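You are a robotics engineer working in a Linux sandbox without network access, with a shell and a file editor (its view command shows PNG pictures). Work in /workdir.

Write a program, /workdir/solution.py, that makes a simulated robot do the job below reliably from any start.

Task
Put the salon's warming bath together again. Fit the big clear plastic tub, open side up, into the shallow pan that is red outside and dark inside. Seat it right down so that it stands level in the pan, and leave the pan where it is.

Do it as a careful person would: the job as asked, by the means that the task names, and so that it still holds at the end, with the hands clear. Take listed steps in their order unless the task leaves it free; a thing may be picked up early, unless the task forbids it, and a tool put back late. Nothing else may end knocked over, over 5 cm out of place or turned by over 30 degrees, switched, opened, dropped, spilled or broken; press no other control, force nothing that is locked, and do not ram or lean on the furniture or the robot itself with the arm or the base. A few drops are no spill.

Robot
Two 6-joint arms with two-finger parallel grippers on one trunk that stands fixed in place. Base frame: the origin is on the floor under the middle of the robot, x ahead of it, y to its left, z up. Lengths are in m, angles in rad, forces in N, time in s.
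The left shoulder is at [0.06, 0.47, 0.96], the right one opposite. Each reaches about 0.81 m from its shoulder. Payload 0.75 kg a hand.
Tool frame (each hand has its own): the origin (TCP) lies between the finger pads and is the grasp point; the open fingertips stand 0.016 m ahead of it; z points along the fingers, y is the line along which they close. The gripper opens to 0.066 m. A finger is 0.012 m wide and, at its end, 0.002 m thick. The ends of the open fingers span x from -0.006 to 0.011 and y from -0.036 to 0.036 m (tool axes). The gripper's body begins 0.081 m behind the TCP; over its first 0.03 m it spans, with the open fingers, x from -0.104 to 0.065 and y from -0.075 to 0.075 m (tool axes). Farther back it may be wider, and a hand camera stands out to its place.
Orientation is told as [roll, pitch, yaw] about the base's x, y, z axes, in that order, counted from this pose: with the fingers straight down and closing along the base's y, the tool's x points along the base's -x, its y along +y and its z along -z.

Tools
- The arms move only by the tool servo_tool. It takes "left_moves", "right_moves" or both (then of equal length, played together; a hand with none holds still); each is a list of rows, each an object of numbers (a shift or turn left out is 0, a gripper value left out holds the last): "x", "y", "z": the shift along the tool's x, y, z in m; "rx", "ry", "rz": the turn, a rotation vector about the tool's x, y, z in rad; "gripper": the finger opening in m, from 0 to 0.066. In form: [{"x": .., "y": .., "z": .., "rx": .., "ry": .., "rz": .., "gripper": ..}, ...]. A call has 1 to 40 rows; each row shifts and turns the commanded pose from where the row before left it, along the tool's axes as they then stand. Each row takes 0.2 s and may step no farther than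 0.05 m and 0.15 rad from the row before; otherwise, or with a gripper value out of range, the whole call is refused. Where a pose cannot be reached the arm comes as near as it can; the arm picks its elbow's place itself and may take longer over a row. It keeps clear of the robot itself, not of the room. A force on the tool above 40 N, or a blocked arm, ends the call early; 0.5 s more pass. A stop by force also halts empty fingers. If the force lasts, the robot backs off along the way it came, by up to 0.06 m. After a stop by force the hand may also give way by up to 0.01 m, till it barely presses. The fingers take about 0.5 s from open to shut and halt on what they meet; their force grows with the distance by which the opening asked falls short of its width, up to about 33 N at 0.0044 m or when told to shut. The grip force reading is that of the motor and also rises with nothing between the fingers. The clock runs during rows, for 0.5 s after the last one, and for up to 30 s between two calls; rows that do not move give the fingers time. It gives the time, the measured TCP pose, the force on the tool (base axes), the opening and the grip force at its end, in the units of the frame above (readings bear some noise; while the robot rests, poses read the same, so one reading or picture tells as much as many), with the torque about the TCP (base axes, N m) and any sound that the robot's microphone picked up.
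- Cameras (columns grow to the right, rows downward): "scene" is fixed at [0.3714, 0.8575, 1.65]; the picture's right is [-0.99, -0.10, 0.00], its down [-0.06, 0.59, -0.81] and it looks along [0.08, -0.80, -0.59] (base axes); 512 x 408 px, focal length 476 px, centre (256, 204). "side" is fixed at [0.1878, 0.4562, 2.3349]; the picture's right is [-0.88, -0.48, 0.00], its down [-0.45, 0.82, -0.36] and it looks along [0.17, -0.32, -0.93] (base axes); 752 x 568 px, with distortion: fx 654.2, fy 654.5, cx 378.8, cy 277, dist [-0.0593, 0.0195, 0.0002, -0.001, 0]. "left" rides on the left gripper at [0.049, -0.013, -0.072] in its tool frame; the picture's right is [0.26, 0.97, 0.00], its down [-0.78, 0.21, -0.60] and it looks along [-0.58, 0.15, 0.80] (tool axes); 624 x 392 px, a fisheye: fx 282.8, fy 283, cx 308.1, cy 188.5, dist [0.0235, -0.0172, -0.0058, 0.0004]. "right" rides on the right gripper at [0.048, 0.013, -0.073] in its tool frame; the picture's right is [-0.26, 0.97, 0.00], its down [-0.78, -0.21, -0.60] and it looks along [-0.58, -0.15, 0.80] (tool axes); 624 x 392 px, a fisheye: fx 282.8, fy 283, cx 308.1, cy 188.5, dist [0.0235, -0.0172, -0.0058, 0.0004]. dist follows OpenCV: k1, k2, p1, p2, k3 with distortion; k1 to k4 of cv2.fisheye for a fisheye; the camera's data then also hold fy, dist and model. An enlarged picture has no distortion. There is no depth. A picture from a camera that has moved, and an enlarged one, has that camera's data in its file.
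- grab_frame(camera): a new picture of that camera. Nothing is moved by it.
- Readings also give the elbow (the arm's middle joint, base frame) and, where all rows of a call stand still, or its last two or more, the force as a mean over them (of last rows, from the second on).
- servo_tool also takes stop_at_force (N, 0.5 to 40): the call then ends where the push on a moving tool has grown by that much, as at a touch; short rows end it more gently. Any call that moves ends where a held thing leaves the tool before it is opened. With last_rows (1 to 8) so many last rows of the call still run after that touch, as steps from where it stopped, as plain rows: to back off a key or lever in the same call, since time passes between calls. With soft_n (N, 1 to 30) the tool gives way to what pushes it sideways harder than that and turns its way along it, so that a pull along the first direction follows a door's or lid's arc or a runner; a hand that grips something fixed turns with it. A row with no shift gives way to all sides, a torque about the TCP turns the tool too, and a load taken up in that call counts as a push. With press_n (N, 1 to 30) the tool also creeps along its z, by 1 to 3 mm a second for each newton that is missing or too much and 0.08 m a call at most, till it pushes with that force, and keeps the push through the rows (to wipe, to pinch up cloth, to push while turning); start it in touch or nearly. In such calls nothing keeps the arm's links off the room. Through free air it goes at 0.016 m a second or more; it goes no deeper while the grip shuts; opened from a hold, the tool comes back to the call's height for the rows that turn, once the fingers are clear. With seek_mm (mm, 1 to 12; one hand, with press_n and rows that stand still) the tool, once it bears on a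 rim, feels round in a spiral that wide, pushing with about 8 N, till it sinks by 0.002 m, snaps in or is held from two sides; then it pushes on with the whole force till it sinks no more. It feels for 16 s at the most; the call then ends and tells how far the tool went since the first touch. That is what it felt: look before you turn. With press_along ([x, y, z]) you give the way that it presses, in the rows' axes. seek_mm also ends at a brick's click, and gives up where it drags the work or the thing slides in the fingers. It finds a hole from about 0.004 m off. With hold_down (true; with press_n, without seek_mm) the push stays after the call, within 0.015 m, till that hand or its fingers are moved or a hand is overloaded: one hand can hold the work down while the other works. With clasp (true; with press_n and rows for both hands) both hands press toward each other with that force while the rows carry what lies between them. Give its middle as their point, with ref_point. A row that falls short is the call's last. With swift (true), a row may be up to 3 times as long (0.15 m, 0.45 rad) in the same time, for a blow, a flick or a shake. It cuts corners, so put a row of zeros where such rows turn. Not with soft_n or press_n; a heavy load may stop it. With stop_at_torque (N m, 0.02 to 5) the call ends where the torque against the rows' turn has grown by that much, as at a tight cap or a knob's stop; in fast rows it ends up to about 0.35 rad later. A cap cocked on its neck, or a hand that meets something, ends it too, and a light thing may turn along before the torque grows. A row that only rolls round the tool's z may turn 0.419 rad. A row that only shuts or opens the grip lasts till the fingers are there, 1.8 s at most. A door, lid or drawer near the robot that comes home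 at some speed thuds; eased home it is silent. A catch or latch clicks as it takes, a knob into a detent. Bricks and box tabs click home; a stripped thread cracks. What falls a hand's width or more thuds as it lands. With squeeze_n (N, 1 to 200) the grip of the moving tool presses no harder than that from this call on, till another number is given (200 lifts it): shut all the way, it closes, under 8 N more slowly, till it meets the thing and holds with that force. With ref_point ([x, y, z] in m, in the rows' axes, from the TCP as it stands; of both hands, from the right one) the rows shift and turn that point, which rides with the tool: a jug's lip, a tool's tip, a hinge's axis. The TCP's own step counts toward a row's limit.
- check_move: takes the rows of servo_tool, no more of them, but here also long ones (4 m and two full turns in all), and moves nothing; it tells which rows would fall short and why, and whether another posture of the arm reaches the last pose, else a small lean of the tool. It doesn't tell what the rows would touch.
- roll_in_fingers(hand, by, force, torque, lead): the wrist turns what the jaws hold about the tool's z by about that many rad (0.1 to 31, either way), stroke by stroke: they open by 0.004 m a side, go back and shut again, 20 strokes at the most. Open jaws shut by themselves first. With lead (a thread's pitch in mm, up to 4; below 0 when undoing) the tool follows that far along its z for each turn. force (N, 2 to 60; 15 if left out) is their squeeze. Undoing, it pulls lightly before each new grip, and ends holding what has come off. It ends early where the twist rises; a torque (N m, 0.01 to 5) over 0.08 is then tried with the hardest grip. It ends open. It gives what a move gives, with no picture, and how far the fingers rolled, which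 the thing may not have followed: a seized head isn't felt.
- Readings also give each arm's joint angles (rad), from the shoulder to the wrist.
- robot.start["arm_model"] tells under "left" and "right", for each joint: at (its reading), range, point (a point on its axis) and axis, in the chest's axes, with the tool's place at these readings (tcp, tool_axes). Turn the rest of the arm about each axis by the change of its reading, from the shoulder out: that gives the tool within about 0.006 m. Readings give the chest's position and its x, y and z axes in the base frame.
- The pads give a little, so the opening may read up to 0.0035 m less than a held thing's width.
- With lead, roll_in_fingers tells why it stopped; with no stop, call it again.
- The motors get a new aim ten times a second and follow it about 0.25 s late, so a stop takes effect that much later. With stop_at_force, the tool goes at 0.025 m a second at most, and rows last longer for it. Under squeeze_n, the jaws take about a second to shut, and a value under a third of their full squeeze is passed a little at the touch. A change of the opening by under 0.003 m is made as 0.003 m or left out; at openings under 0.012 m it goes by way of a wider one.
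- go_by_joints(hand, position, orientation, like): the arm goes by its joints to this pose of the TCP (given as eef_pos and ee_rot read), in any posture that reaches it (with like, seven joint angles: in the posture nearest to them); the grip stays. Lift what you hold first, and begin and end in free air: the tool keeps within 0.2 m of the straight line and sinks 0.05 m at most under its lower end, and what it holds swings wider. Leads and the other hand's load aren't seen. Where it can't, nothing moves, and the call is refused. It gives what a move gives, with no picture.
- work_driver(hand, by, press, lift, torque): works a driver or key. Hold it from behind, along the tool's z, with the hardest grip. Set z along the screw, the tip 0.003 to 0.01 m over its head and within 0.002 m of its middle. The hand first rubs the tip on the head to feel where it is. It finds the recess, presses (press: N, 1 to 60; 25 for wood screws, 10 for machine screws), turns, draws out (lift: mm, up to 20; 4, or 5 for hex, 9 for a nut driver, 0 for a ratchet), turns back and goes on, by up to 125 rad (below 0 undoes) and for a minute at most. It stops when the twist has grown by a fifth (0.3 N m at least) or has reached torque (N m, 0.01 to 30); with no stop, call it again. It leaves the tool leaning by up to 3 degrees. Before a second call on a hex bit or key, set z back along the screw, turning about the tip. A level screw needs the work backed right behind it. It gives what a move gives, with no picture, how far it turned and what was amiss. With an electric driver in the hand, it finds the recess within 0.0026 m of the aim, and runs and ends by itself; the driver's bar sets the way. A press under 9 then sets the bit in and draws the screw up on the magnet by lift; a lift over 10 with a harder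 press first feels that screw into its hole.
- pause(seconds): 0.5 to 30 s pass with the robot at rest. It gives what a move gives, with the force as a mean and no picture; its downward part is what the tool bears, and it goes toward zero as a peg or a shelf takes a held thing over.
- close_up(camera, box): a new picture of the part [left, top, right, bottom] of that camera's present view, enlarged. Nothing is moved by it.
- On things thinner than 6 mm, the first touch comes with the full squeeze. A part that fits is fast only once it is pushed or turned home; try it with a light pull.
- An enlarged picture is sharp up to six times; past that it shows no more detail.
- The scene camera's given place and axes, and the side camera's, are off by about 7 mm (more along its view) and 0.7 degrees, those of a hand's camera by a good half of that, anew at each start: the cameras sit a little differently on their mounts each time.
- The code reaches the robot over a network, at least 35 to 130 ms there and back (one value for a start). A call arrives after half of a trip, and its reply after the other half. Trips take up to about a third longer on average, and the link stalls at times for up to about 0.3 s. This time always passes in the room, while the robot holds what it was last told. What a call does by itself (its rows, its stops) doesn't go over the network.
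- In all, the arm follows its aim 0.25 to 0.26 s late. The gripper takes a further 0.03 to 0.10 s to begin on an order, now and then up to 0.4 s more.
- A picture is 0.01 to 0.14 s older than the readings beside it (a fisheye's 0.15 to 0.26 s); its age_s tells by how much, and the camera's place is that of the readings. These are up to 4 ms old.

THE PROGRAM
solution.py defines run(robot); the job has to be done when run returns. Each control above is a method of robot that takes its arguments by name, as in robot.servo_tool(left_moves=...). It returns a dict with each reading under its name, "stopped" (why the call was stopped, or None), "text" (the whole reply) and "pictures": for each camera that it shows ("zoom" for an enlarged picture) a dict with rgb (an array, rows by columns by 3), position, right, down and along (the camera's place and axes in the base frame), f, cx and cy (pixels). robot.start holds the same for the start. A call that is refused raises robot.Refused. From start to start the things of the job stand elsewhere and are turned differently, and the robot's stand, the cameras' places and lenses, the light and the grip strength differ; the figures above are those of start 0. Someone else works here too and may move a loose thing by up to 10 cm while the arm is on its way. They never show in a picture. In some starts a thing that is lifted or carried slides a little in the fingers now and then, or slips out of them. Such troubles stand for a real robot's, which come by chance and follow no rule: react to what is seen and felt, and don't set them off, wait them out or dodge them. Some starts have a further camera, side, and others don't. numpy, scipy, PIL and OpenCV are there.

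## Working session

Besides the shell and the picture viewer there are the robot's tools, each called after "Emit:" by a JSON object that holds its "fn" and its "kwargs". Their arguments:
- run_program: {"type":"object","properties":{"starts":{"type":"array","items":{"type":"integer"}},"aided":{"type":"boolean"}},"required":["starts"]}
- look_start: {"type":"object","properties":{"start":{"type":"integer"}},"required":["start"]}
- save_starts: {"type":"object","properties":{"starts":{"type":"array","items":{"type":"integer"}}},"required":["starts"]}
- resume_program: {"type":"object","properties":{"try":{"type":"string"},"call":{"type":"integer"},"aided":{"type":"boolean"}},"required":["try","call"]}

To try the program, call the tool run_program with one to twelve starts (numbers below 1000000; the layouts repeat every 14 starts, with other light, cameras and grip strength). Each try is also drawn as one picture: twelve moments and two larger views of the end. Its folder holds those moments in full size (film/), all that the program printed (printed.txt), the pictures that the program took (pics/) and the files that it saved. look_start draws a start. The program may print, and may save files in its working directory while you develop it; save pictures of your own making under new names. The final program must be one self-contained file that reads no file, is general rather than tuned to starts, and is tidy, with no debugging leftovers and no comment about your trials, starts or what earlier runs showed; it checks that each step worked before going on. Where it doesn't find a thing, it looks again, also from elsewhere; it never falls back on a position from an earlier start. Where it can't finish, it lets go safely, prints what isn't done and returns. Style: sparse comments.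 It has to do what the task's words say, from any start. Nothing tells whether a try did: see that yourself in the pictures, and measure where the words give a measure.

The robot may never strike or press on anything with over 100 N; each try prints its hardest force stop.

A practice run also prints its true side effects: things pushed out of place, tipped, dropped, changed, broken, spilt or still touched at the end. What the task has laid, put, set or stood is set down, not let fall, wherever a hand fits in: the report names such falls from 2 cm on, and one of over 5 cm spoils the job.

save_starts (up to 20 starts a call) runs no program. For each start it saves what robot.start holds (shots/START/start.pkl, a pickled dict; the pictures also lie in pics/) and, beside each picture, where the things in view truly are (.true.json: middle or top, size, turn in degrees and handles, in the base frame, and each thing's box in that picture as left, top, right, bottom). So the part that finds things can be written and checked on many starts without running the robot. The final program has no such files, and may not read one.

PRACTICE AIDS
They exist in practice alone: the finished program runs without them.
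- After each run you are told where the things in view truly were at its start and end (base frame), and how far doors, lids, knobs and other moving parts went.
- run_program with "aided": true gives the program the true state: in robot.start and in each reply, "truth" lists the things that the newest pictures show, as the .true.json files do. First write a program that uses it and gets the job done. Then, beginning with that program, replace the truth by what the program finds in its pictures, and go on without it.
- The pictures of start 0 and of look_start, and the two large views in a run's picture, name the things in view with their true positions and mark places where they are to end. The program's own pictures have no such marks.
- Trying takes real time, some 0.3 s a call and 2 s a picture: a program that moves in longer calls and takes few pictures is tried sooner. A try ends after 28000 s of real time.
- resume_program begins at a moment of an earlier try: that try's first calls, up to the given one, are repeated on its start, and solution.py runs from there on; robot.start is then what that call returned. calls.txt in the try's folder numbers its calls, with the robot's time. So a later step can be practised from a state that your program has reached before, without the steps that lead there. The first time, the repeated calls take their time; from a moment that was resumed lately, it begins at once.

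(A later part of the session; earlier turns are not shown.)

Emit:
{"fn": "run_program", "kwargs": {"starts": [98,99,100,103,104,105,106,107,108,109,110,111], "aided": true}}

```text
start 98: the program ran to its end; ended at 82 s after 58 calls; force stops 0; side effects: none; picture: runs/008_start98/film.png
truly, at the start (base frame, m): clear plastic tub middle [0.381, 0.288, 0.966], turned -1.0 degrees; red pan top [0.725, -0.21, 0.909], turned -92.0 degrees
truly, at the end (base frame, m): clear plastic tub middle [0.723, -0.212, 0.97], turned -67.0 degrees; red pan top [0.725, -0.21, 0.909], turned -92.0 degrees; blonde wig middle [0.673, 0.249, 1.031], turned -105.0 degrees; black tint brush middle [0.569, 0.525, 0.908], turned -86.0 degrees
truly, parts that move: top perm drawer slides from 0 (shut) to 352 (open) mm: 0 at the start, 0 to 0 on the way, 0 at the end; foil drawer slides from 0 (shut) to 352 (open) mm: 0 at the start, 0 to 0 on the way, 0 at the end; sea kelp wash flip cap turns from 0 (shut) to 130 (open) degrees: -0 at the start, -0 to -0 on the way, -0 at the end; white cabinet drawer slides from 0 (shut) to 240 (open) mm: 0 at the start, 0 to 0 on the way, 0 at the end
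 0.0656 F [1.8, 0.3, -9.3] el 1.936
      go left [0.38 0.47 1.21] err [-3.  5.  2.] [-1. -0. -0.] tilt 12 open 0.0656 F [-12.2, -1.4, -16.9] el 1.239
   #29 fit Tub right 2.8 at [ 332.  161. 1003.] d [ 0.  5. -8.] axis [0.9 1.6] TRUE [ 331.  146. 1012.] tilt 2 foot 0.943
#29 carry  
      go right [0.281 0.051 1.114] err [ 1.  0. -3.] [-0.  0. -0.] tilt 29 open 0.004 F [-0.7, -2.0, -10.9] el 0.843
      go right [ 0.599 -0.257  1.09 ] err [ 4. -0.  3.] [ 0. -0. -0.] tilt 28 open 0.004 F [-25.2, -11.8, -15.0] el 0.792
#33 lower  
      go left [0.399 0.304 1.255] err [-0.  4. -2.] [1. 1. 1.] tilt 38 open 0.0656 F [-10.9, 3.4, -12.9] el 1.227
   #39 fit Pan right 1.5 at [ 733. -212.  955.] d [ 5. -2.  7.] axis [-1.8  3.6] 
   #39 fit Tub scene+side+left 4.1 at [ 699. -227. 1069.] d [-11.  -8.   4.] axis [-4.4 -2.8] TRUE [ 702. -228. 1072.] tilt 4 foot 0.999
      go right [ 0.624 -0.241  1.027] err [1. 0. 1.] [-0. -0.  0.] tilt 27 open 0.004 F [-6.8, -4.5, -1.0] el 0.813
   #45 fit Pan left 0.1 at [ 729. -212.  955.] d [ 7. -2.  6.] axis [2.1 0.9] 
   #45 fit Pan right 1.2 at [ 730. -206.  953.] d [9. 4. 5.] axis [-2.4  3.3] 
   #45 fit Tub scene+side 4.1 at [ 720. -211. 1001.] d [ 1. -1. -0.] axis [-3.8 -2.2] TRUE [ 722. -212. 1002.] tilt 2 foot 0.936
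      go right [ 0.626 -0.237  1.002] err [-0. -1. -1.] [-0.  0. -0.] tilt 25 open 0.004 F [-22.2, -11.7, -6.4] el 0.819
   #50 fit Pan scene 2.8 at [ 723. -217.  960.] d [ 0. -8. 12.] axis [-0.1 -0.1] 
   #50 fit Pan side 2.9 at [ 723. -199.  964.] d [ 0. 10. 16.] axis [-0.3  0.2] 
   #50 fit Pan left 0.2 at [ 726. -208.  951.] d [3. 1. 2.] axis [1.1 0.4] 
   #50 fit Pan right 1.1 at [ 729. -205.  953.] d [6. 4. 5.] axis [-2.2  3. ] 
   #50 fit Tub scene+side 4.1 at [ 721. -210.  970.] d [0. 1. 0.] axis [-1.7 -0.2] TRUE [ 723. -212.  971.] tilt 0 foot 0.908
#50 let_go right 
      go right [ 0.58  -0.242  1.101] err [-1.  1.  1.] [ 0. -0.  0.] tilt 25 open 0.0656 F [4.2, 1.9, -5.3] el 0.717
   #57 fit Pan side 2.9 at [ 722. -199.  966.] d [-1.  9. 17.] axis [-0.3  0.1] 
   #57 fit Pan left 0.2 at [ 729. -210.  950.] d [ 6. -2.  1.] axis [0.8 0.6] 
   #57 fit Pan right 2.1 at [ 734. -211.  957.] d [11. -3.  8.] axis [-2.5  3.7] 
   #57 fit Tub scene+side+right 4.6 at [ 717. -212.  972.] d [-6. -4.  1.] axis [-0.3  0.8] TRUE [ 723. -212.  970.] tilt 0 foot 0.909
      go right [ 0.38 -0.47  1.21] err [-4. -5.  4.] [ 1. -1.  0.] tilt 12 open 0.0656 F [-0.6, 0.3, -11.5] el 1.234
The tub stands level in the pan.

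start 99: the program ran to its end; ended at 46 s after 35 calls; force stops 0; side effects: none; picture: runs/008_start99/film.png
truly, at the start (base frame, m): clear plastic tub middle [0.43, -0.171, 0.966], turned 43.0 degrees; red pan top [0.347, -0.68, 0.909], turned 160.0 degrees; scalp brush middle [0.516, -0.544, 0.934], turned -135.0 degrees; blonde wig middle [0.688, -0.335, 1.031], turned -150.0 degrees; red pan middle [0.274, -0.654, 0.944], turned 160.0 degrees
truly, at the end (base frame, m): clear plastic tub middle [0.351, -0.682, 0.97], turned -34.0 degrees; red pan top [0.347, -0.68, 0.909], turned 160.0 degrees; scalp brush middle [0.516, -0.544, 0.934], turned -135.0 degrees; red pan middle [0.274, -0.654, 0.944], turned 160.0 degrees; blonde wig middle [0.688, -0.335, 1.031], turned -150.0 degrees; sea kelp wash flip cap middle [0.492, -0.857, 1.117], turned to -0.0 degrees (shut 0.0, open 130.0)
truly, parts that move: top perm drawer slides from 0 (shut) to 352 (open) mm: 0 at the start, 0 to 0 on the way, 0 at the end; sea kelp wash flip cap turns from 0 (shut) to 130 (open) degrees: -0 at the start, -0 to -0 on the way, -0 at the end; white cabinet drawer slides from 0 (shut) to 240 (open) mm: 0 at the start, 0 to 0 on the way, 0 at the end
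. -171.  966.] tilt 0 foot 0.905
      go right [ 0.321 -0.267  1.066] err [-0. -0. -0.] [ 0. -0.  0.] tilt 28 open 0.066 F [-0.6, 0.4, 7.2] el 2.035
   #6 fit Tub right 2.1 at [ 429. -180.  975.] d [ 3. -4.  1.] axis [ 0.7 -4. ] TRUE [ 430. -171.  966.] tilt 0 foot 0.905
      go right [ 0.347 -0.248  1.008] err [ 0. -1.  1.] [-0. -0.  0.] tilt 27 open 0.066 F [-0.4, -0.1, 7.1] el 2.089
   #8 fit Tub right 2.0 at [ 429. -182.  975.] d [ 1. -3. -1.] axis [ 1.5 -4.8] TRUE [ 430. -171.  966.] tilt 0 foot 0.905
      go right [ 0.346 -0.242  1.051] err [ 0. -1. -5.] [-0.  1. -0.] tilt 24 open 0.007 F [-9.7, -8.6, -8.8] el 1.937
   #11 fit Tub right 1.7 at [ 426. -187. 1009.] d [ -1. -10.   0.] axis [ 2.1 -1.9] TRUE [ 430. -176. 1001.] tilt 3 foot 0.93
#11 carry  
      go right [ 0.345 -0.243  1.117] err [ 1.  2. -5.] [-1.  1. -0.] tilt 24 open 0.007 F [-4.5, -3.6, -10.1] el 1.712
      go right [ 0.257 -0.615  1.092] err [ 3. -2.  4.] [-0. -1. -0.] tilt 25 open 0.007 F [1.8, -4.0, 7.7] el 2.082
#14 lower  
      go left [0.32  0.093 1.261] err [ 0.  3. -3.] [1. 0. 0.] tilt 43 open 0.066 F [-8.4, 9.4, -11.5] el 0.944
   #19 fit Pan right 1.4 at [ 346. -676.  955.] d [-12.  13.   6.] axis [-2.8 -1.6] 
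   #19 fit Tub scene+left 3.5 at [ 336. -685. 1054.] d [-9. -6. -8.] axis [-0.2  1.9] TRUE [ 344. -679. 1055.] tilt 3 foot 0.987
      go right [ 0.266 -0.619  1.04 ] err [-0. -0. -1.] [-0. -0. -0.] tilt 24 open 0.007 F [1.2, 1.1, 7.8] el 2.255
   #24 fit Pan right 1.0 at [ 341. -681.  953.] d [0. 6. 5.] axis [-3.3 -1.8] 
   #24 fit Tub scene+left 3.7 at [ 342. -687.  998.] d [2. 1. 4.] axis [3.5 0.2] TRUE [ 349. -681.  997.] tilt 2 foot 0.929
      go right [ 0.262 -0.619  1.005] err [ 1. -1.  4.] [-1. -1.  0.] tilt 28 open 0.007 F [4.7, -2.9, 19.3] el 2.396
   #29 fit Pan right 0.9 at [ 338. -685.  954.] d [-2.  2.  6.] axis [-2.8 -2.7] 
   #29 fit Tub scene+left 3.6 at [ 346. -688.  971.] d [ 4.  0. -2.] axis [-3.8  1.7] TRUE [ 350. -680.  974.] tilt 3 foot 0.905
#29 let_go right 
      go right [ 0.217 -0.593  1.1  ] err [ 1.  0. -9.] [ 1.  1. -0.] tilt 26 open 0.0655 F [3.7, -0.2, -7.7] el 2.178
   #34 fit Pan right 2.2 at [ 344. -681.  958.] d [ 3.  7. 10.] axis [-2.6 -2.9] 
   #34 fit Tub scene+left+right 4.7 at [ 343. -688.  970.] d [ 2. -1. -1.] axis [-0.7  0.3] TRUE [ 351. -682.  970.] tilt 0 foot 0.909
      go right [ 0.38 -0.47  1.21] err [-5.  0.  5.] [-1. -0. -0.] tilt 12 open 0.0655 F [-11.5, -1.6, -14.7] el 1.223
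The tub stands level in the pan.

start 100: the program ran to its end; ended at 93 s after 71 calls; force stops 0; side effects: none; picture: runs/008_start100/film.png
truly, at the start (base frame, m): clear plastic tub middle [0.381, 0.283, 0.966], turned -115.0 degrees; red pan top [0.689, -0.18, 0.909], turned 172.0 degrees; blonde wig middle [0.673, 0.299, 1.031], turned -105.0 degrees
truly, at the end (base frame, m): clear plastic tub middle [0.693, -0.179, 0.97], turned -167.0 degrees; red pan top [0.689, -0.18, 0.909], turned 172.0 degrees; blonde wig middle [0.673, 0.299, 1.031], turned -105.0 degrees
truly, parts that move: top perm drawer slides from 0 (shut) to 352 (open) mm: 0 at the start, 0 to 0 on the way, 0 at the end; second perm drawer slides from 0 (shut) to 352 (open) mm: 0 at the start, 0 to 0 on the way, 0 at the end; sea kelp wash flip cap turns from 0 (shut) to 130 (open) degrees: -0 at the start, -0 to -0 on the way, -0 at the end; white cabinet drawer slides from 0 (shut) to 240 (open) mm: 0 at the start, 0 to 0 on the way, 0 at the end
 5.5 -3.5] TRUE [ 374.  124. 1006.] tilt 1 foot 0.942
#34 let_go left 
      go left [0.273 0.243 1.143] err [ 3. -3. -8.] [1. 1. 0.] tilt 26 open 0.0659 F [2.7, -0.1, -10.3] el 1.799
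      go left [0.38 0.47 1.21] err [-6.  1.  5.] [-1. -1. -0.] tilt 12 open 0.0659 F [-13.0, -1.8, -17.0] el 1.237
   #39 fit Tub right 2.1 at [ 359.  132. 1005.] d [ 2.  2. -3.] axis [ 3.1 -2.4] TRUE [ 368.  127. 1003.] tilt 4 foot 0.931
#39 carry  
      go right [0.308 0.032 1.12 ] err [-1. -1. -2.] [-0.  0.  0.] tilt 27 open 0.0047 F [-11.7, -23.8, -16.0] el 0.834
      go right [ 0.555 -0.25   1.096] err [ 0. -1.  1.] [-0. -0. -0.] tilt 25 open 0.0047 F [20.5, 8.4, 5.6] el 0.997
#44 lower  
      go left [0.391 0.293 1.252] err [ 2.  4. -3.] [0. 0. 1.] tilt 37 open 0.0659 F [-12.3, 3.8, -13.5] el 1.22
   #49 fit Pan right 1.4 at [ 681. -168.  956.] d [10. 27.  8.] axis [ 2.5 -4.5] 
   #49 fit Tub scene+left 4.6 at [ 632. -206. 1061.] d [-21.  -2.   3.] axis [-3.   6.8] TRUE [ 655. -213. 1061.] tilt 8 foot 0.979
      go right [ 0.59  -0.227  1.075] err [0. 0. 1.] [ 0. -0.  0.] tilt 29 open 0.0047 F [-24.7, -8.5, -12.3] el 0.848
   #54 fit Pan right 1.6 at [ 682. -166.  956.] d [16.  8.  7.] axis [ 0.5 -4.6] 
   #54 fit Tub scene+left 4.2 at [ 662. -172. 1040.] d [-2.  3. -4.] axis [-0.9 -2.1] TRUE [ 687. -180. 1038.] tilt 1 foot 0.973
      go right [ 0.595 -0.228  1.034] err [ 2. -1. -2.] [-0. -0.  0.] tilt 27 open 0.0047 F [-8.2, -4.2, -1.4] el 0.949
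   #59 fit Pan right 1.5 at [ 684. -172.  955.] d [18.  2.  7.] axis [ 1.2 -5. ] 
   #59 fit Tub scene+left 4.5 at [ 667. -172.  996.] d [-1.  3.  2.] axis [-0.3  0.1] TRUE [ 691. -182.  993.] tilt 2 foot 0.926
      go right [ 0.596 -0.229  1.005] err [1. 2. 4.] [ 1. -0. -0.] tilt 27 open 0.0047 F [12.5, 3.9, 10.4] el 1.045
   #64 fit Pan right 1.3 at [ 687. -177.  955.] d [21. -4.  6.] axis [ 1.6 -5.5] 
   #64 fit Tub scene+left 4.4 at [ 667. -169.  973.] d [-1.  1. -0.] axis [-2.4 -0.9] TRUE [ 692. -179.  972.] tilt 2 foot 0.906
#64 let_go right 
      go right [ 0.559 -0.263  1.101] err [ 1. -0. -1.] [0. 0. 0.] tilt 26 open 0.0659 F [-1.3, 0.2, -9.5] el 0.958
   #70 fit Pan right 2.2 at [ 683. -165.  959.] d [17.  6. 10.] axis [ 1.2 -5.4] 
   #70 fit Tub scene+left+right 5.3 at [ 670. -173.  970.] d [ 4. -2. -0.] axis [-0.6 -0.8] TRUE [ 693. -179.  970.] tilt 0 foot 0.909
      go right [ 0.38 -0.47  1.21] err [-5. -3.  4.] [ 1. -1. -0.] tilt 12 open 0.0659 F [-0.1, 0.8, -8.4] el 1.241
The tub stands level in the pan.

start 103: the program ran to its end; ended at 87 s after 65 calls; force stops 0; side effects: none; picture: runs/008_start103/film.png
truly, at the start (base frame, m): clear plastic tub middle [0.392, 0.251, 0.966], turned 162.0 degrees; red pan top [0.725, -0.21, 0.909], turned -92.0 degrees; blonde wig middle [0.673, 0.249, 1.031], turned -105.0 degrees
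truly, at the end (base frame, m): clear plastic tub middle [0.729, -0.212, 0.97], turned 100.0 degrees; red pan top [0.725, -0.21, 0.909], turned -92.0 degrees; blonde wig middle [0.673, 0.249, 1.031], turned -105.0 degrees; black tint brush middle [0.569, 0.525, 0.908], turned -86.0 degrees
truly, parts that move: top perm drawer slides from 0 (shut) to 352 (open) mm: 0 at the start, 0 to 0 on the way, 0 at the end; sea kelp wash flip cap turns from 0 (shut) to 130 (open) degrees: -0 at the start, -0 to -0 on the way, -0 at the end; white cabinet drawer slides from 0 (shut) to 240 (open) mm: 0 at the start, 0 to 0 on the way, 0 at the end
 1.196
   #26 fit Tub right 3.1 at [ 333.  146. 1029.] d [ 3. -3. -1.] axis [-4.1 -5.9] TRUE [ 338.  142. 1017.] tilt 6 foot 0.939
      go right [0.288 0.047 1.052] err [ 1.  1. -6.] [-0.  0. -0.] tilt 32 open 0.0661 F [5.2, 10.9, 5.4] el 1.223
   #30 fit Tub right 2.5 at [ 335.  144. 1026.] d [ 3. -2. -3.] axis [-3.5 -6.4] TRUE [ 338.  141. 1017.] tilt 6 foot 0.939
#31 let_go left 
      go left [0.242 0.262 1.148] err [  3.  -1. -11.] [1. 1. 0.] tilt 23 open 0.0661 F [1.0, -2.9, -7.1] el 1.845
      go left [0.38 0.47 1.21] err [-4.  0.  8.] [-1. -1. -1.] tilt 12 open 0.0661 F [-10.6, -0.8, -14.9] el 1.216
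   #36 fit Tub right 2.8 at [ 335.  145. 1030.] d [ 3. -1.  1.] axis [-4.8 -8. ] TRUE [ 337.  143. 1019.] tilt 8 foot 0.937
#36 carry  
      go right [0.293 0.05  1.111] err [-2. -2.  5.] [ 1. -0. -0.] tilt 29 open 0.0059 F [-10.2, -22.7, -13.8] el 0.84
      go right [ 0.601 -0.26   1.086] err [3. 0. 1.] [ 1. -0.  0.] tilt 28 open 0.0053 F [-16.0, -6.2, -6.3] el 0.826
#39 lower  
      go left [0.398 0.302 1.257] err [ 2.  6. -3.] [0. 1. 1.] tilt 39 open 0.0661 F [-10.8, 4.2, -11.3] el 1.218
   #45 fit Pan right 1.1 at [ 726. -207.  958.] d [ 1.  6. 10.] axis [-0.7 -2.7] 
   #45 fit Tub scene+side+left 4.4 at [ 697. -216. 1068.] d [-7.  6.  3.] axis [-5.6  0.1] TRUE [ 704. -227. 1069.] tilt 8 foot 0.986
      go right [ 0.626 -0.248  1.023] err [ 2.  0. -1.] [0. 0. 0.] tilt 25 open 0.0053 F [-20.8, -7.4, -7.4] el 0.777
   #51 fit Pan right 1.1 at [ 726. -209.  958.] d [ 7. -8.  9.] axis [-0.5 -2.3] 
   #51 fit Tub scene+side+left 5.6 at [ 720. -203.  999.] d [ 1. -3.  2.] axis [-2.5  0.7] TRUE [ 725. -211.  997.] tilt 4 foot 0.925
      go right [ 0.629 -0.247  0.995] err [ 2. -1.  4.] [ 1. -1. -0.] tilt 24 open 0.0053 F [19.5, 6.5, 16.0] el 0.799
   #57 fit Pan right 0.9 at [ 727. -211.  956.] d [ 6. -8.  7.] axis [-1.  -2.9] 
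   #57 fit Tub scene+side+left 5.1 at [ 723. -205.  973.] d [-0. -1. -1.] axis [-1.7 -0.7] TRUE [ 728. -212.  972.] tilt 1 foot 0.908
#57 let_go right 
      go right [ 0.594 -0.272  1.096] err [ 0. -1.  2.] [ 0. -0. -0.] tilt 23 open 0.0661 F [14.9, 5.8, 3.1] el 0.674
   #64 fit Pan right 2.0 at [ 727. -205.  960.] d [ 6. -2. 12.] axis [-0.6 -2.3] 
   #64 fit Tub scene+side+left 5.6 at [ 723. -204.  972.] d [ 2. -0.  2.] axis [-0.8 -0.5] TRUE [ 729. -212.  970.] tilt 0 foot 0.909
      go right [ 0.38 -0.47  1.21] err [-7. -1.  3.] [ 1. -1. -0.] tilt 13 open 0.0661 F [8.0, 1.0, 1.8] el 1.257
The tub stands level in the pan.

start 104: the program ran to its end; ended at 84 s after 59 calls; force stops 0; side effects: none; picture: runs/008_start104/film.png
truly, at the start (base frame, m): clear plastic tub middle [0.349, 0.2, 0.966], turned 179.0 degrees; red pan top [0.725, -0.16, 0.909], turned -92.0 degrees
truly, at the end (base frame, m): clear plastic tub middle [0.725, -0.162, 0.97], turned 134.0 degrees; red pan top [0.725, -0.16, 0.909], turned -92.0 degrees; blonde wig middle [0.673, 0.299, 1.031], turned -105.0 degrees; black tint brush middle [0.569, 0.575, 0.908], turned -86.0 degrees
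truly, parts that move: top perm drawer slides from 0 (shut) to 352 (open) mm: 0 at the start, 0 to 0 on the way, 0 at the end; sea kelp wash flip cap turns from 0 (shut) to 130 (open) degrees: -0 at the start, -0 to -0 on the way, -0 at the end; white cabinet drawer slides from 0 (shut) to 240 (open) mm: 0 at the start, 0 to 0 on the way, 0 at the end
.9, 8.7] el 1.075
   #22 fit Tub right 3.3 at [ 323.  177. 1008.] d [ 1. -1.  0.] axis [-6.3 -3.1] TRUE [ 334.  161. 1015.] tilt 6 foot 0.936
      go right [0.279 0.079 1.034] err [ 2.  1. -2.] [-0.  0. -0.] tilt 31 open 0.066 F [-3.8, -12.4, -4.6] el 1.068
   #26 fit Tub right 2.6 at [ 328.  177. 1006.] d [ 5. -1. -2.] axis [-7.3 -3.1] TRUE [ 334.  161. 1015.] tilt 6 foot 0.937
#27 let_go left 
      go left [0.234 0.279 1.151] err [ 2. -3. -7.] [ 1.  1. -0.] tilt 26 open 0.0657 F [1.4, -1.9, -7.5] el 1.876
      go left [0.38 0.47 1.21] err [-3.  3.  5.] [-1. -0. -0.] tilt 12 open 0.0657 F [-10.8, -2.2, -14.2] el 1.22
   #32 fit Tub right 2.2 at [ 320.  187. 1013.] d [4. 5. 4.] axis [-10.4  -4.8] TRUE [ 331.  171. 1021.] tilt 11 foot 0.929
#32 carry  
      go right [0.292 0.07  1.108] err [-0.  1.  0.] [ 0. -0.  0.] tilt 33 open 0.004 F [-2.2, -3.7, -10.5] el 0.827
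      go right [ 0.606 -0.238  1.085] err [ 2. -2.  3.] [ 0. -1.  0.] tilt 30 open 0.004 F [-12.3, -4.7, -3.8] el 0.813
#37 lower  
      go left [0.403 0.315 1.253] err [ 1.  2. -2.] [1. 0. 1.] tilt 38 open 0.0657 F [-11.3, 3.8, -11.0] el 1.223
   #42 fit Pan right 1.4 at [ 727. -145.  947.] d [-6. 27. -2.] axis [-1.1  1. ] 
   #42 fit Tub scene+left 3.7 at [ 702. -200. 1075.] d [ -5. -15.   4.] axis [-6.4 -2.9] TRUE [ 705. -203. 1073.] tilt 7 foot 0.991
      go right [ 0.624 -0.204  1.019] err [ 2.  1. -5.] [-0.  0. -0.] tilt 28 open 0.004 F [15.0, 7.0, 6.8] el 0.78
   #47 fit Pan right 1.2 at [ 727. -148.  949.] d [ 4. 12.  0.] axis [-0.1  1.2] 
   #47 fit Tub scene+left 4.3 at [ 720. -164.  997.] d [-0. -2.  0.] axis [-4.9 -2.9] TRUE [ 723. -165.  995.] tilt 5 foot 0.92
      go right [ 0.626 -0.201  0.993] err [-1.  0.  2.] [ 0. -0.  0.] tilt 27 open 0.004 F [-16.8, -8.4, -2.9] el 0.798
   #52 fit Pan right 1.2 at [ 725. -144.  947.] d [ 2. 16. -1.] axis [-0.4  1.2] 
   #52 fit Tub scene+left 4.1 at [ 718. -160.  976.] d [ 0.  1. -1.] axis [-3.9 -0.8] TRUE [ 721. -162.  975.] tilt 4 foot 0.902
#52 let_go right 
      go right [ 0.584 -0.225  1.09 ] err [ 0. -1.  4.] [ 0. -0. -0.] tilt 26 open 0.066 F [21.2, 10.4, 7.4] el 0.757
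   #58 fit Pan right 2.0 at [ 727. -142.  946.] d [ 4. 17. -2.] axis [-0.9  0.9] 
   #58 fit Tub scene+left+right 5.4 at [ 721. -159.  971.] d [-1.  0.  0.] axis [-0.3 -0.7] TRUE [ 725. -162.  970.] tilt 0 foot 0.909
      go right [ 0.38 -0.47  1.21] err [-4. -5. -1.] [ 1. -1.  0.] tilt 12 open 0.066 F [-0.2, 1.1, -9.8] el 1.265
The tub stands level in the pan.

start 105: the program ran to its end; ended at 80 s after 58 calls; force stops 0; side effects: none; picture: runs/008_start105/film.png
truly, at the start (base frame, m): clear plastic tub middle [0.37, 0.327, 0.966], turned -101.0 degrees; red pan top [0.725, -0.16, 0.909], turned -92.0 degrees; blonde wig middle [0.673, 0.299, 1.031], turned -105.0 degrees
truly, at the end (base frame, m): clear plastic tub middle [0.726, -0.162, 0.97], turned -168.0 degrees; red pan top [0.725, -0.16, 0.909], turned -92.0 degrees; blonde wig middle [0.673, 0.299, 1.031], turned -105.0 degrees; black tint brush middle [0.569, 0.575, 0.908], turned -86.0 degrees
truly, parts that move: top perm drawer slides from 0 (shut) to 352 (open) mm: 0 at the start, 0 to 0 on the way, 0 at the end; sea kelp wash flip cap turns from 0 (shut) to 130 (open) degrees: -0 at the start, -0 to -0 on the way, -0 at the end; white cabinet drawer slides from 0 (shut) to 240 (open) mm: 0 at the start, 0 to 0 on the way, 0 at the end
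.3, -2.6] el 1.145
   #23 fit Tub right 3.4 at [ 309.  151. 1008.] d [-3.  2. -2.] axis [-6.8 -0.1] TRUE [ 302.  163. 1012.] tilt 5 foot 0.937
      go right [0.265 0.053 1.039] err [ 0.  1. -0.] [ 0. -0. -0.] tilt 29 open 0.0661 F [-3.6, -4.8, 1.1] el 1.173
   #27 fit Tub right 2.7 at [ 307.  154. 1012.] d [-2.  4.  4.] axis [-7.1 -1.5] TRUE [ 302.  163. 1013.] tilt 5 foot 0.937
#28 let_go left 
      go left [0.191 0.278 1.145] err [ 1. -1. -6.] [1. 0. 0.] tilt 28 open 0.0661 F [1.8, -0.6, -10.7] el 1.965
      go left [0.38 0.47 1.21] err [-2.  3.  2.] [-1.  0. -0.] tilt 11 open 0.0661 F [-12.8, -1.6, -16.4] el 1.225
   #33 fit Tub right 2.2 at [ 313.  147. 1003.] d [-1. -1. -2.] axis [-6.6  0.7] TRUE [ 304.  156. 1006.] tilt 4 foot 0.932
#33 carry  
      go right [0.276 0.051 1.12 ] err [-1. -2.  1.] [ 0. -0.  0.] tilt 28 open 0.0053 F [-9.7, -21.6, -13.6] el 0.82
      go right [ 0.608 -0.215  1.092] err [ 1. -1. -0.] [ 0.  0. -0.] tilt 33 open 0.0053 F [-25.8, -12.7, -13.6] el 0.806
#36 lower  
      go left [0.404 0.316 1.253] err [ 1.  1. -0.] [1. 0. 1.] tilt 38 open 0.0661 F [-11.0, 2.9, -12.5] el 1.215
   #41 fit Pan right 1.4 at [ 720. -175.  946.] d [-10. -11.  -3.] axis [-0.1  3.8] 
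   #41 fit Tub scene+left 4.0 at [ 706. -152. 1072.] d [ 0. 24.  6.] axis [-6.  -7.3] TRUE [ 707. -167. 1072.] tilt 9 foot 0.984
      go right [ 0.625 -0.211  1.031] err [ 1.  0. -3.] [-0. -0. -0.] tilt 30 open 0.0053 F [9.7, 5.1, 7.0] el 0.82
   #46 fit Pan right 1.2 at [ 720. -171.  947.] d [ -6. -26.  -2.] axis [-0.1  4.2] 
   #46 fit Tub scene+left 4.6 at [ 722. -144. 1002.] d [0. 3. 3.] axis [-3.7 -2.3] TRUE [ 723. -163.  999.] tilt 5 foot 0.927
      go right [ 0.628 -0.21   1.002] err [0. 1. 4.] [ 0. -0. -0.] tilt 28 open 0.0053 F [-26.0, -13.5, -5.3] el 0.82
   #51 fit Pan right 1.2 at [ 721. -169.  945.] d [ -4. -25.  -4.] axis [-1.   3.4] 
   #51 fit Tub scene+left 4.6 at [ 724. -147.  974.] d [ 0. -3. -2.] axis [-3.3 -0.1] TRUE [ 724. -162.  974.] tilt 3 foot 0.904
#51 let_go right 
      go right [ 0.579 -0.224  1.102] err [-0. -0.  1.] [-0.  0. -0.] tilt 28 open 0.0661 F [0.2, -0.6, -9.7] el 0.803
   #57 fit Pan right 2.0 at [ 721. -176.  947.] d [ -5. -32.  -1.] axis [0.  3.4] 
   #57 fit Tub scene+left 4.8 at [ 725. -147.  971.] d [-0. -2.  1.] axis [-0.5 -0.2] TRUE [ 726. -162.  970.] tilt 0 foot 0.909
      go right [ 0.38 -0.47  1.21] err [-4. -5.  3.] [ 1. -1.  0.] tilt 13 open 0.0661 F [4.1, 0.9, -4.9] el 1.25
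The tub stands level in the pan.

start 106: the program ran to its end; ended at 82 s after 60 calls; force stops 0; side effects: none; picture: runs/008_start106/film.png
truly, at the start (base frame, m): clear plastic tub middle [0.39, 0.297, 0.966], turned 160.0 degrees; red pan top [0.725, -0.16, 0.909], turned -92.0 degrees
truly, at the end (base frame, m): clear plastic tub middle [0.723, -0.159, 0.97], turned 98.0 degrees; red pan top [0.725, -0.16, 0.909], turned -92.0 degrees; blonde wig middle [0.673, 0.299, 1.031], turned -105.0 degrees; black tint brush middle [0.569, 0.575, 0.908], turned -86.0 degrees
truly, parts that move: top perm drawer slides from 0 (shut) to 352 (open) mm: 0 at the start, 0 to 0 on the way, 0 at the end; sea kelp wash flip cap turns from 0 (shut) to 130 (open) degrees: -0 at the start, -0 to -0 on the way, -0 at the end; white cabinet drawer slides from 0 (shut) to 240 (open) mm: 0 at the start, 0 to 0 on the way, 0 at the end
.  142. 1013.] d [ 4. -3.  3.] axis [ 4.6 -1.9] TRUE [ 316.  148. 1013.] tilt 2 foot 0.946
#32 carry  
      go right [0.265 0.048 1.112] err [ 2.  1. -5.] [-0.  0. -0.] tilt 25 open 0.0064 F [4.4, 10.9, 7.1] el 0.817
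      go right [ 0.594 -0.21   1.084] err [ 2. -1.  2.] [ 0. -0. -0.] tilt 31 open 0.0059 F [-13.1, -5.3, -4.6] el 0.822
#35 lower  
      go left [0.403 0.315 1.253] err [ 3.  4. -1.] [0. 1. 1.] tilt 37 open 0.066 F [-11.5, 3.7, -13.3] el 1.201
   #41 fit Pan side 2.7 at [ 712. -155.  967.] d [-7.  4. 18.] axis [-0.  -0.1] 
   #41 fit Pan left 0.3 at [ 692. -167.  932.] d [-28.  -8. -17.] axis [-0.4  0.1] 
   #41 fit Pan right 1.5 at [ 723. -162.  946.] d [ 3. -4. -3.] axis [ 1.6 -1.8] 
   #41 fit Tub scene+side 3.9 at [ 681. -167. 1072.] d [-14.   5.   3.] axis [-8.7 -2.4] TRUE [ 692. -163. 1073.] tilt 9 foot 0.992
      go right [ 0.623 -0.21   1.022] err [ 1. -1. -1.] [-0.  0.  0.] tilt 28 open 0.0059 F [-25.2, -11.6, -9.1] el 0.78
   #47 fit Pan side 2.8 at [ 713. -155.  966.] d [-0.  9. 17.] axis [ 0.2 -0.1] 
   #47 fit Pan left 2.1 at [ 721. -116.  914.] d [  7.  47. -34.] axis [-0.4 -3.1] 
   #47 fit Pan right 1.1 at [ 725. -164.  947.] d [11. -1. -1.] axis [ 1.9 -2.1] 
   #47 fit Tub scene+side+left 5.0 at [ 709. -166. 1002.] d [0. 2. 0.] axis [-5.8 -2.1] TRUE [ 720. -163. 1002.] tilt 5 foot 0.927
      go right [ 0.627 -0.209  0.997] err [-0.  1.  1.] [ 0. -0.  0.] tilt 26 open 0.0059 F [-20.8, -8.1, -5.0] el 0.775
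   #52 fit Pan side 2.7 at [ 714. -155.  964.] d [-1.  8. 16.] axis [ 0.1 -0.2] 
   #52 fit Pan left 0.2 at [ 700. -171.  958.] d [-14.  -9.   9.] axis [-0.2  0.2] 
   #52 fit Pan right 1.2 at [ 726. -165.  946.] d [12. -3. -3.] axis [ 1.  -2.5] 
   #52 fit Tub scene+side 4.6 at [ 712. -163.  973.] d [ 1.  0. -2.] axis [-2.3 -2.9] TRUE [ 721. -160.  974.] tilt 3 foot 0.903
#52 let_go right 
      go right [ 0.586 -0.231  1.097] err [ 1. -0.  1.] [ 0.  0. -0.] tilt 26 open 0.066 F [1.4, 1.2, -7.4] el 0.709
   #59 fit Pan side 2.6 at [ 715. -155.  962.] d [ 0.  7. 13.] axis [-0.2 -0. ] 
   #59 fit Pan left 0.3 at [ 721. -161.  968.] d [ 6.  1. 20.] axis [-2.5  1.2] 
   #59 fit Pan right 2.1 at [ 722. -161.  948.] d [ 8.  1. -0.] axis [ 1.9 -2.4] 
   #59 fit Tub scene+side+right 5.4 at [ 712. -163.  971.] d [-3. -1.  0.] axis [-0.5 -0.6] TRUE [ 723. -159.  970.] tilt 0 foot 0.909
      go right [ 0.38 -0.47  1.21] err [-4. -6.  1.] [ 2. -1.  0.] tilt 13 open 0.066 F [2.8, 0.9, -7.1] el 1.255
The tub stands level in the pan.

start 107: the program ran to its end; ended at 95 s after 71 calls; force stops 0; side effects: none; picture: runs/008_start107/film.png
truly, at the start (base frame, m): clear plastic tub middle [0.37, 0.284, 0.966], turned 170.0 degrees; red pan top [0.725, -0.16, 0.909], turned -92.0 degrees
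truly, at the end (base frame, m): clear plastic tub middle [0.728, -0.163, 0.97], turned 115.0 degrees; red pan top [0.725, -0.16, 0.909], turned -92.0 degrees; blonde wig middle [0.673, 0.299, 1.031], turned -105.0 degrees; black tint brush middle [0.569, 0.575, 0.908], turned -86.0 degrees
truly, parts that move: top perm drawer slides from 0 (shut) to 352 (open) mm: 0 at the start, 0 to 0 on the way, 0 at the end; sea kelp wash flip cap turns from 0 (shut) to 130 (open) degrees: -0 at the start, -0 to -0 on the way, -0 at the end; white cabinet drawer slides from 0 (shut) to 240 (open) mm: 0 at the start, 0 to 0 on the way, 0 at the end
33. 1006.] tilt 1 foot 0.941
#38 let_go left 
      go left [0.248 0.247 1.145] err [  2.  -3. -10.] [1. 1. 0.] tilt 25 open 0.0656 F [2.7, -0.4, -8.8] el 1.836
      go left [0.38 0.47 1.21] err [-5.  1.  6.] [-1. -1. -0.] tilt 12 open 0.0656 F [-12.7, -1.6, -15.3] el 1.229
   #43 fit Tub right 2.9 at [ 355.  140. 1023.] d [ 6. -6.  2.] axis [ 4.3 -6.2] TRUE [ 359.  134. 1003.] tilt 1 foot 0.94
#43 carry  
      go right [0.293 0.052 1.111] err [-1.  0. -4.] [ 0.  0. -0.] tilt 30 open 0.0052 F [-8.1, -24.9, -13.9] el 0.866
      go right [ 0.602 -0.211  1.085] err [3. 0. 2.] [ 0. -0. -0.] tilt 33 open 0.0052 F [-24.5, -13.9, -13.5] el 0.792
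#46 lower  
      go left [0.403 0.315 1.253] err [ 0.  6. -1.] [0. 0. 1.] tilt 38 open 0.0656 F [-11.5, 3.4, -12.7] el 1.225
   #52 fit Pan side 2.6 at [ 718. -156.  965.] d [-11.  10.  17.] axis [ 0.3 -0.2] 
   #52 fit Pan right 1.4 at [ 726. -152.  965.] d [-3. 14. 17.] axis [-1.3 -1.6] 
   #52 fit Tub scene+side+left 4.9 at [ 702. -176. 1049.] d [ -5.   2. -18.] axis [-4.6  3.4] TRUE [ 710. -180. 1048.] tilt 7 foot 0.969
      go right [ 0.624 -0.199  1.038] err [0. 1. 1.] [-0.  0. -0.] tilt 31 open 0.0052 F [-20.0, -8.3, -5.8] el 0.784
   #57 fit Pan side 2.8 at [ 718. -156.  965.] d [-1.  1. 17.] axis [-0.1 -0.2] 
   #57 fit Pan right 1.2 at [ 725. -153.  963.] d [ 6.  4. 15.] axis [-2.  -1.6] 
   #57 fit Tub scene+side+left 5.7 at [ 719. -158.  997.] d [ 1. -0. -1.] axis [-1.2 -1.1] TRUE [ 726. -161.  996.] tilt 2 foot 0.929
      go right [ 0.626 -0.196  1.012] err [ 1. -1.  3.] [ 0. -0. -0.] tilt 30 open 0.0052 F [-17.6, -10.6, -3.2] el 0.829
   #63 fit Pan side 2.7 at [ 718. -156.  965.] d [-1.  1. 16.] axis [-0.2  0.1] 
   #63 fit Pan right 1.3 at [ 724. -155.  964.] d [ 5.  2. 15.] axis [-1.6 -1.3] 
   #63 fit Tub scene+side+left 4.9 at [ 721. -158.  972.] d [ 0.  1. -1.] axis [-1.2  0.3] TRUE [ 727. -162.  972.] tilt 1 foot 0.906
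#63 let_go right 
      go right [ 0.576 -0.216  1.106] err [-1. -1.  1.] [-0.  0. -0.] tilt 29 open 0.0656 F [12.8, 5.5, 0.7] el 0.833
   #70 fit Pan side 2.8 at [ 719. -156.  964.] d [-0. -1. 16.] axis [-0.1  0. ] 
   #70 fit Pan right 2.0 at [ 727. -151.  967.] d [ 8.  5. 19.] axis [-1.5 -1.6] 
   #70 fit Tub scene+side+left+right 5.8 at [ 722. -160.  971.] d [ 4. -4.  0.] axis [-0.7 -0.3] TRUE [ 728. -163.  970.] tilt 0 foot 0.909
      go right [ 0.38 -0.47  1.21] err [-2. -6.  0.] [ 1. -0.  0.] tilt 12 open 0.0656 F [1.1, 1.4, -9.8] el 1.239
The tub stands level in the pan.

start 108: the program ran to its end; ended at 84 s after 61 calls; force stops 0; side effects: none; picture: runs/008_start108/film.png
truly, at the start (base frame, m): clear plastic tub middle [0.381, 0.288, 0.966], turned -66.0 degrees; red pan top [0.725, -0.16, 0.909], turned -92.0 degrees
truly, at the end (base frame, m): clear plastic tub middle [0.727, -0.162, 0.97], turned -133.0 degrees; red pan top [0.725, -0.16, 0.909], turned -92.0 degrees; blonde wig middle [0.673, 0.299, 1.031], turned -105.0 degrees; black tint brush middle [0.569, 0.575, 0.908], turned -86.0 degrees
truly, parts that move: top perm drawer slides from 0 (shut) to 352 (open) mm: 0 at the start, 0 to 0 on the way, 0 at the end; sea kelp wash flip cap turns from 0 (shut) to 130 (open) degrees: -0 at the start, -0 to -0 on the way, -0 at the end; white cabinet drawer slides from 0 (shut) to 240 (open) mm: 0 at the start, 0 to 0 on the way, 0 at the end
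7.7] TRUE [ 314.  172. 1021.] tilt 14 foot 0.92
      go right [0.27  0.071 1.058] err [ 1.  1. -0.] [-0.  0. -0.] tilt 25 open 0.0661 F [-6.6, -21.8, -6.9] el 0.782
   #24 fit Tub right 2.7 at [ 320.  165. 1015.] d [ 3.  3. -0.] axis [-9.4  8.1] TRUE [ 314.  172. 1021.] tilt 14 foot 0.92
#25 let_go left 
      go left [0.196 0.304 1.118] err [ 1. -1. -3.] [0. 0. 0.] tilt 38 open 0.0657 F [4.0, -0.6, -9.2] el 2.203
      go left [0.38 0.47 1.21] err [-3.  3.  4.] [-1. -0. -0.] tilt 12 open 0.0657 F [-11.7, -0.8, -16.9] el 1.225
   #30 fit Tub right 2.5 at [ 328.  169. 1020.] d [8. 5. 3.] axis [-5.  4.] TRUE [ 317.  176. 1025.] tilt 13 foot 0.93
#30 carry  
      go right [0.277 0.06  1.11 ] err [ 1. -1. -0.] [ 0. -0. -0.] tilt 29 open 0.0061 F [3.4, 9.6, -0.3] el 0.81
      go right [ 0.59  -0.215  1.084] err [ 1.  0. -5.] [-0.  0. -0.] tilt 30 open 0.0061 F [-1.4, -1.9, 1.1] el 0.852
#35 lower  
      go left [0.402 0.314 1.253] err [ 1.  3. -1.] [0. 1. 1.] tilt 38 open 0.0657 F [-7.8, 2.8, -8.0] el 1.218
   #41 fit Pan right 1.4 at [ 721. -167.  943.] d [-0. -2. -6.] axis [3.3 0.1] 
   #41 fit Tub scene+side+left 4.2 at [ 683. -164. 1068.] d [-15.  12.   9.] axis [-12.3   2.4] TRUE [ 690. -169. 1068.] tilt 11 foot 0.975
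      go right [ 0.62  -0.213  1.02 ] err [2. 1. 1.] [ 0. -0.  0.] tilt 27 open 0.0061 F [-0.7, -0.1, 2.6] el 0.808
   #47 fit Pan scene 2.7 at [ 719. -144.  956.] d [ 1. 12.  7.] axis [ 0.  -0.3] 
   #47 fit Pan right 1.3 at [ 724. -162.  941.] d [ 6. -7. -7.] axis [ 2.  -0.3] 
   #47 fit Tub scene+side+left 5.3 at [ 711. -159. 1005.] d [-0. -1. -2.] axis [-6.1 -4.1] TRUE [ 719. -165. 1004.] tilt 7 foot 0.924
      go right [ 0.625 -0.209  0.994] err [ 2. -1.  2.] [ 0. -0. -0.] tilt 25 open 0.0061 F [-25.8, -12.8, -6.3] el 0.77
   #53 fit Pan right 1.4 at [ 726. -164.  942.] d [ 8. -9. -6.] axis [ 2.4 -0.4] 
   #53 fit Tub scene+side+left 4.9 at [ 717. -158.  975.] d [ 1. -0. -3.] axis [-5.1 -0.3] TRUE [ 724. -164.  976.] tilt 5 foot 0.901
#53 let_go right 
      go right [ 0.585 -0.23   1.094] err [-1. -0.  1.] [ 0. -0.  0.] tilt 25 open 0.0657 F [-1.8, 0.3, -7.5] el 0.733
   #60 fit Pan right 2.2 at [ 720. -162.  941.] d [ 2. -7. -8.] axis [ 2.8 -0.5] 
   #60 fit Tub scene+side+left+right 6.0 at [ 720. -158.  971.] d [ 1. -3.  0.] axis [-0.6 -0.4] TRUE [ 727. -162.  970.] tilt 0 foot 0.909
      go right [ 0.38 -0.47  1.21] err [-3. -5.  2.] [ 1. -1.  0.] tilt 12 open 0.0657 F [0.6, 1.4, -8.3] el 1.244
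The tub stands level in the pan.

start 109: the program ran to its end; ended at 91 s after 64 calls; force stops 0; side effects: none; picture: runs/008_start109/film.png
truly, at the start (base frame, m): clear plastic tub middle [0.381, 0.366, 0.966], turned -78.0 degrees; red pan top [0.725, -0.16, 0.909], turned -92.0 degrees; blonde wig middle [0.673, 0.299, 1.031], turned -105.0 degrees; top perm drawer middle [0.436, 0.312, 0.757], slid to 0.0 (shut 0.0, open 0.352)
truly, at the end (base frame, m): clear plastic tub middle [0.727, -0.162, 0.97], turned -169.0 degrees; red pan top [0.725, -0.16, 0.909], turned -92.0 degrees; blonde wig middle [0.673, 0.299, 1.031], turned -105.0 degrees; black tint brush middle [0.569, 0.575, 0.908], turned -86.0 degrees
truly, parts that move: top perm drawer slides from 0 (shut) to 352 (open) mm: 0 at the start, 0 to 0 on the way, 0 at the end; foil drawer slides from 0 (shut) to 352 (open) mm: 0 at the start, 0 to 0 on the way, 0 at the end; sea kelp wash flip cap turns from 0 (shut) to 130 (open) degrees: -0 at the start, -0 to -0 on the way, -0 at the end; white cabinet drawer slides from 0 (shut) to 240 (open) mm: 0 at the start, 0 to 0 on the way, 0 at the end
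 TRUE [ 298.  167. 1019.] tilt 1 foot 0.954
#28 let_go left 
      go left [0.212 0.286 1.149] err [ 3. -2. -5.] [1. 1. 0.] tilt 24 open 0.0655 F [-0.5, -3.5, -7.9] el 1.897
      go left [0.38 0.47 1.21] err [-3.  3.  6.] [-1. -1. -0.] tilt 12 open 0.0655 F [-12.9, -2.1, -15.1] el 1.216
   #33 fit Tub right 2.5 at [ 306.  166. 1027.] d [ 0. -4.  1.] axis [ 0.4 -2.2] TRUE [ 303.  164. 1019.] tilt 2 foot 0.952
#33 carry  
      go right [0.258 0.07  1.111] err [-1.  1.  2.] [0. 0. 0.] tilt 30 open 0.0052 F [6.8, 21.4, 6.3] el 0.805
      go right [ 0.601 -0.208  1.084] err [ 2. -2.  4.] [ 0. -1. -0.] tilt 34 open 0.003 F [-11.8, -6.2, -4.7] el 0.838
#38 lower  
      go left [0.403 0.316 1.253] err [ 2.  4. -2.] [0. 0. 1.] tilt 38 open 0.0655 F [-11.0, 2.3, -12.7] el 1.222
   #44 fit Pan right 1.2 at [ 728. -162.  957.] d [ 2. -2.  9.] axis [-1.8 -0.1] 
   #44 fit Tub scene+side+left 4.7 at [ 695. -178. 1081.] d [-8. -3.  9.] axis [-10.   -3.4] TRUE [ 700. -177. 1081.] tilt 10 foot 0.995
      go right [ 0.624 -0.197  1.018] err [-1.  1. -2.] [ 0.  0. -0.] tilt 30 open 0.003 F [-11.6, -5.9, -2.2] el 0.819
   #50 fit Pan scene 2.9 at [ 722. -162.  959.] d [-0. -2. 11.] axis [-0.  -0.4] 
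   #50 fit Pan side 2.7 at [ 721. -158.  955.] d [-1.  2.  7.] axis [-0.3 -0. ] 
   #50 fit Pan right 1.3 at [ 725. -158.  956.] d [3. 2. 7.] axis [-3.2  3.1] 
   #50 fit Tub scene+side+left 5.6 at [ 715. -164. 1003.] d [ 1. -1.  1.] axis [-4.2 -4.4] TRUE [ 720. -163. 1002.] tilt 7 foot 0.923
      go right [ 0.627 -0.193  0.989] err [ 1. -1.  4.] [ 0. -0. -1.] tilt 28 open 0.003 F [-24.5, -13.4, -5.9] el 0.77
   #56 fit Pan scene 3.0 at [ 722. -162.  959.] d [ 0. -2. 11.] axis [-0.2  0. ] 
   #56 fit Pan side 2.8 at [ 721. -158.  956.] d [-1.  2.  7.] axis [0.1 0.1] 
   #56 fit Pan right 1.2 at [ 724. -159.  957.] d [3. 1. 9.] axis [-2.3  2.7] 
   #56 fit Tub scene+side+left 5.4 at [ 720. -163.  975.] d [ 0.  0. -2.] axis [-4.6 -1.1] TRUE [ 724. -163.  975.] tilt 4 foot 0.904
#56 let_go right 
      go right [ 0.579 -0.204  1.087] err [-1. -1.  3.] [ 0. -0.  0.] tilt 27 open 0.0659 F [-1.8, -0.9, -8.4] el 0.761
   #63 fit Pan right 2.2 at [ 730. -163.  960.] d [ 8. -3. 12.] axis [-2.6  2.7] 
   #63 fit Tub scene+side+left+right 6.3 at [ 722. -162.  970.] d [ 1. -2. -0.] axis [ 0.1 -0.5] TRUE [ 727. -162.  970.] tilt 0 foot 0.909
      go right [ 0.38 -0.47  1.21] err [-3. -4.  0.] [ 1. -1.  0.] tilt 12 open 0.0659 F [2.1, 0.4, -7.7] el 1.248
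The tub stands level in the pan.

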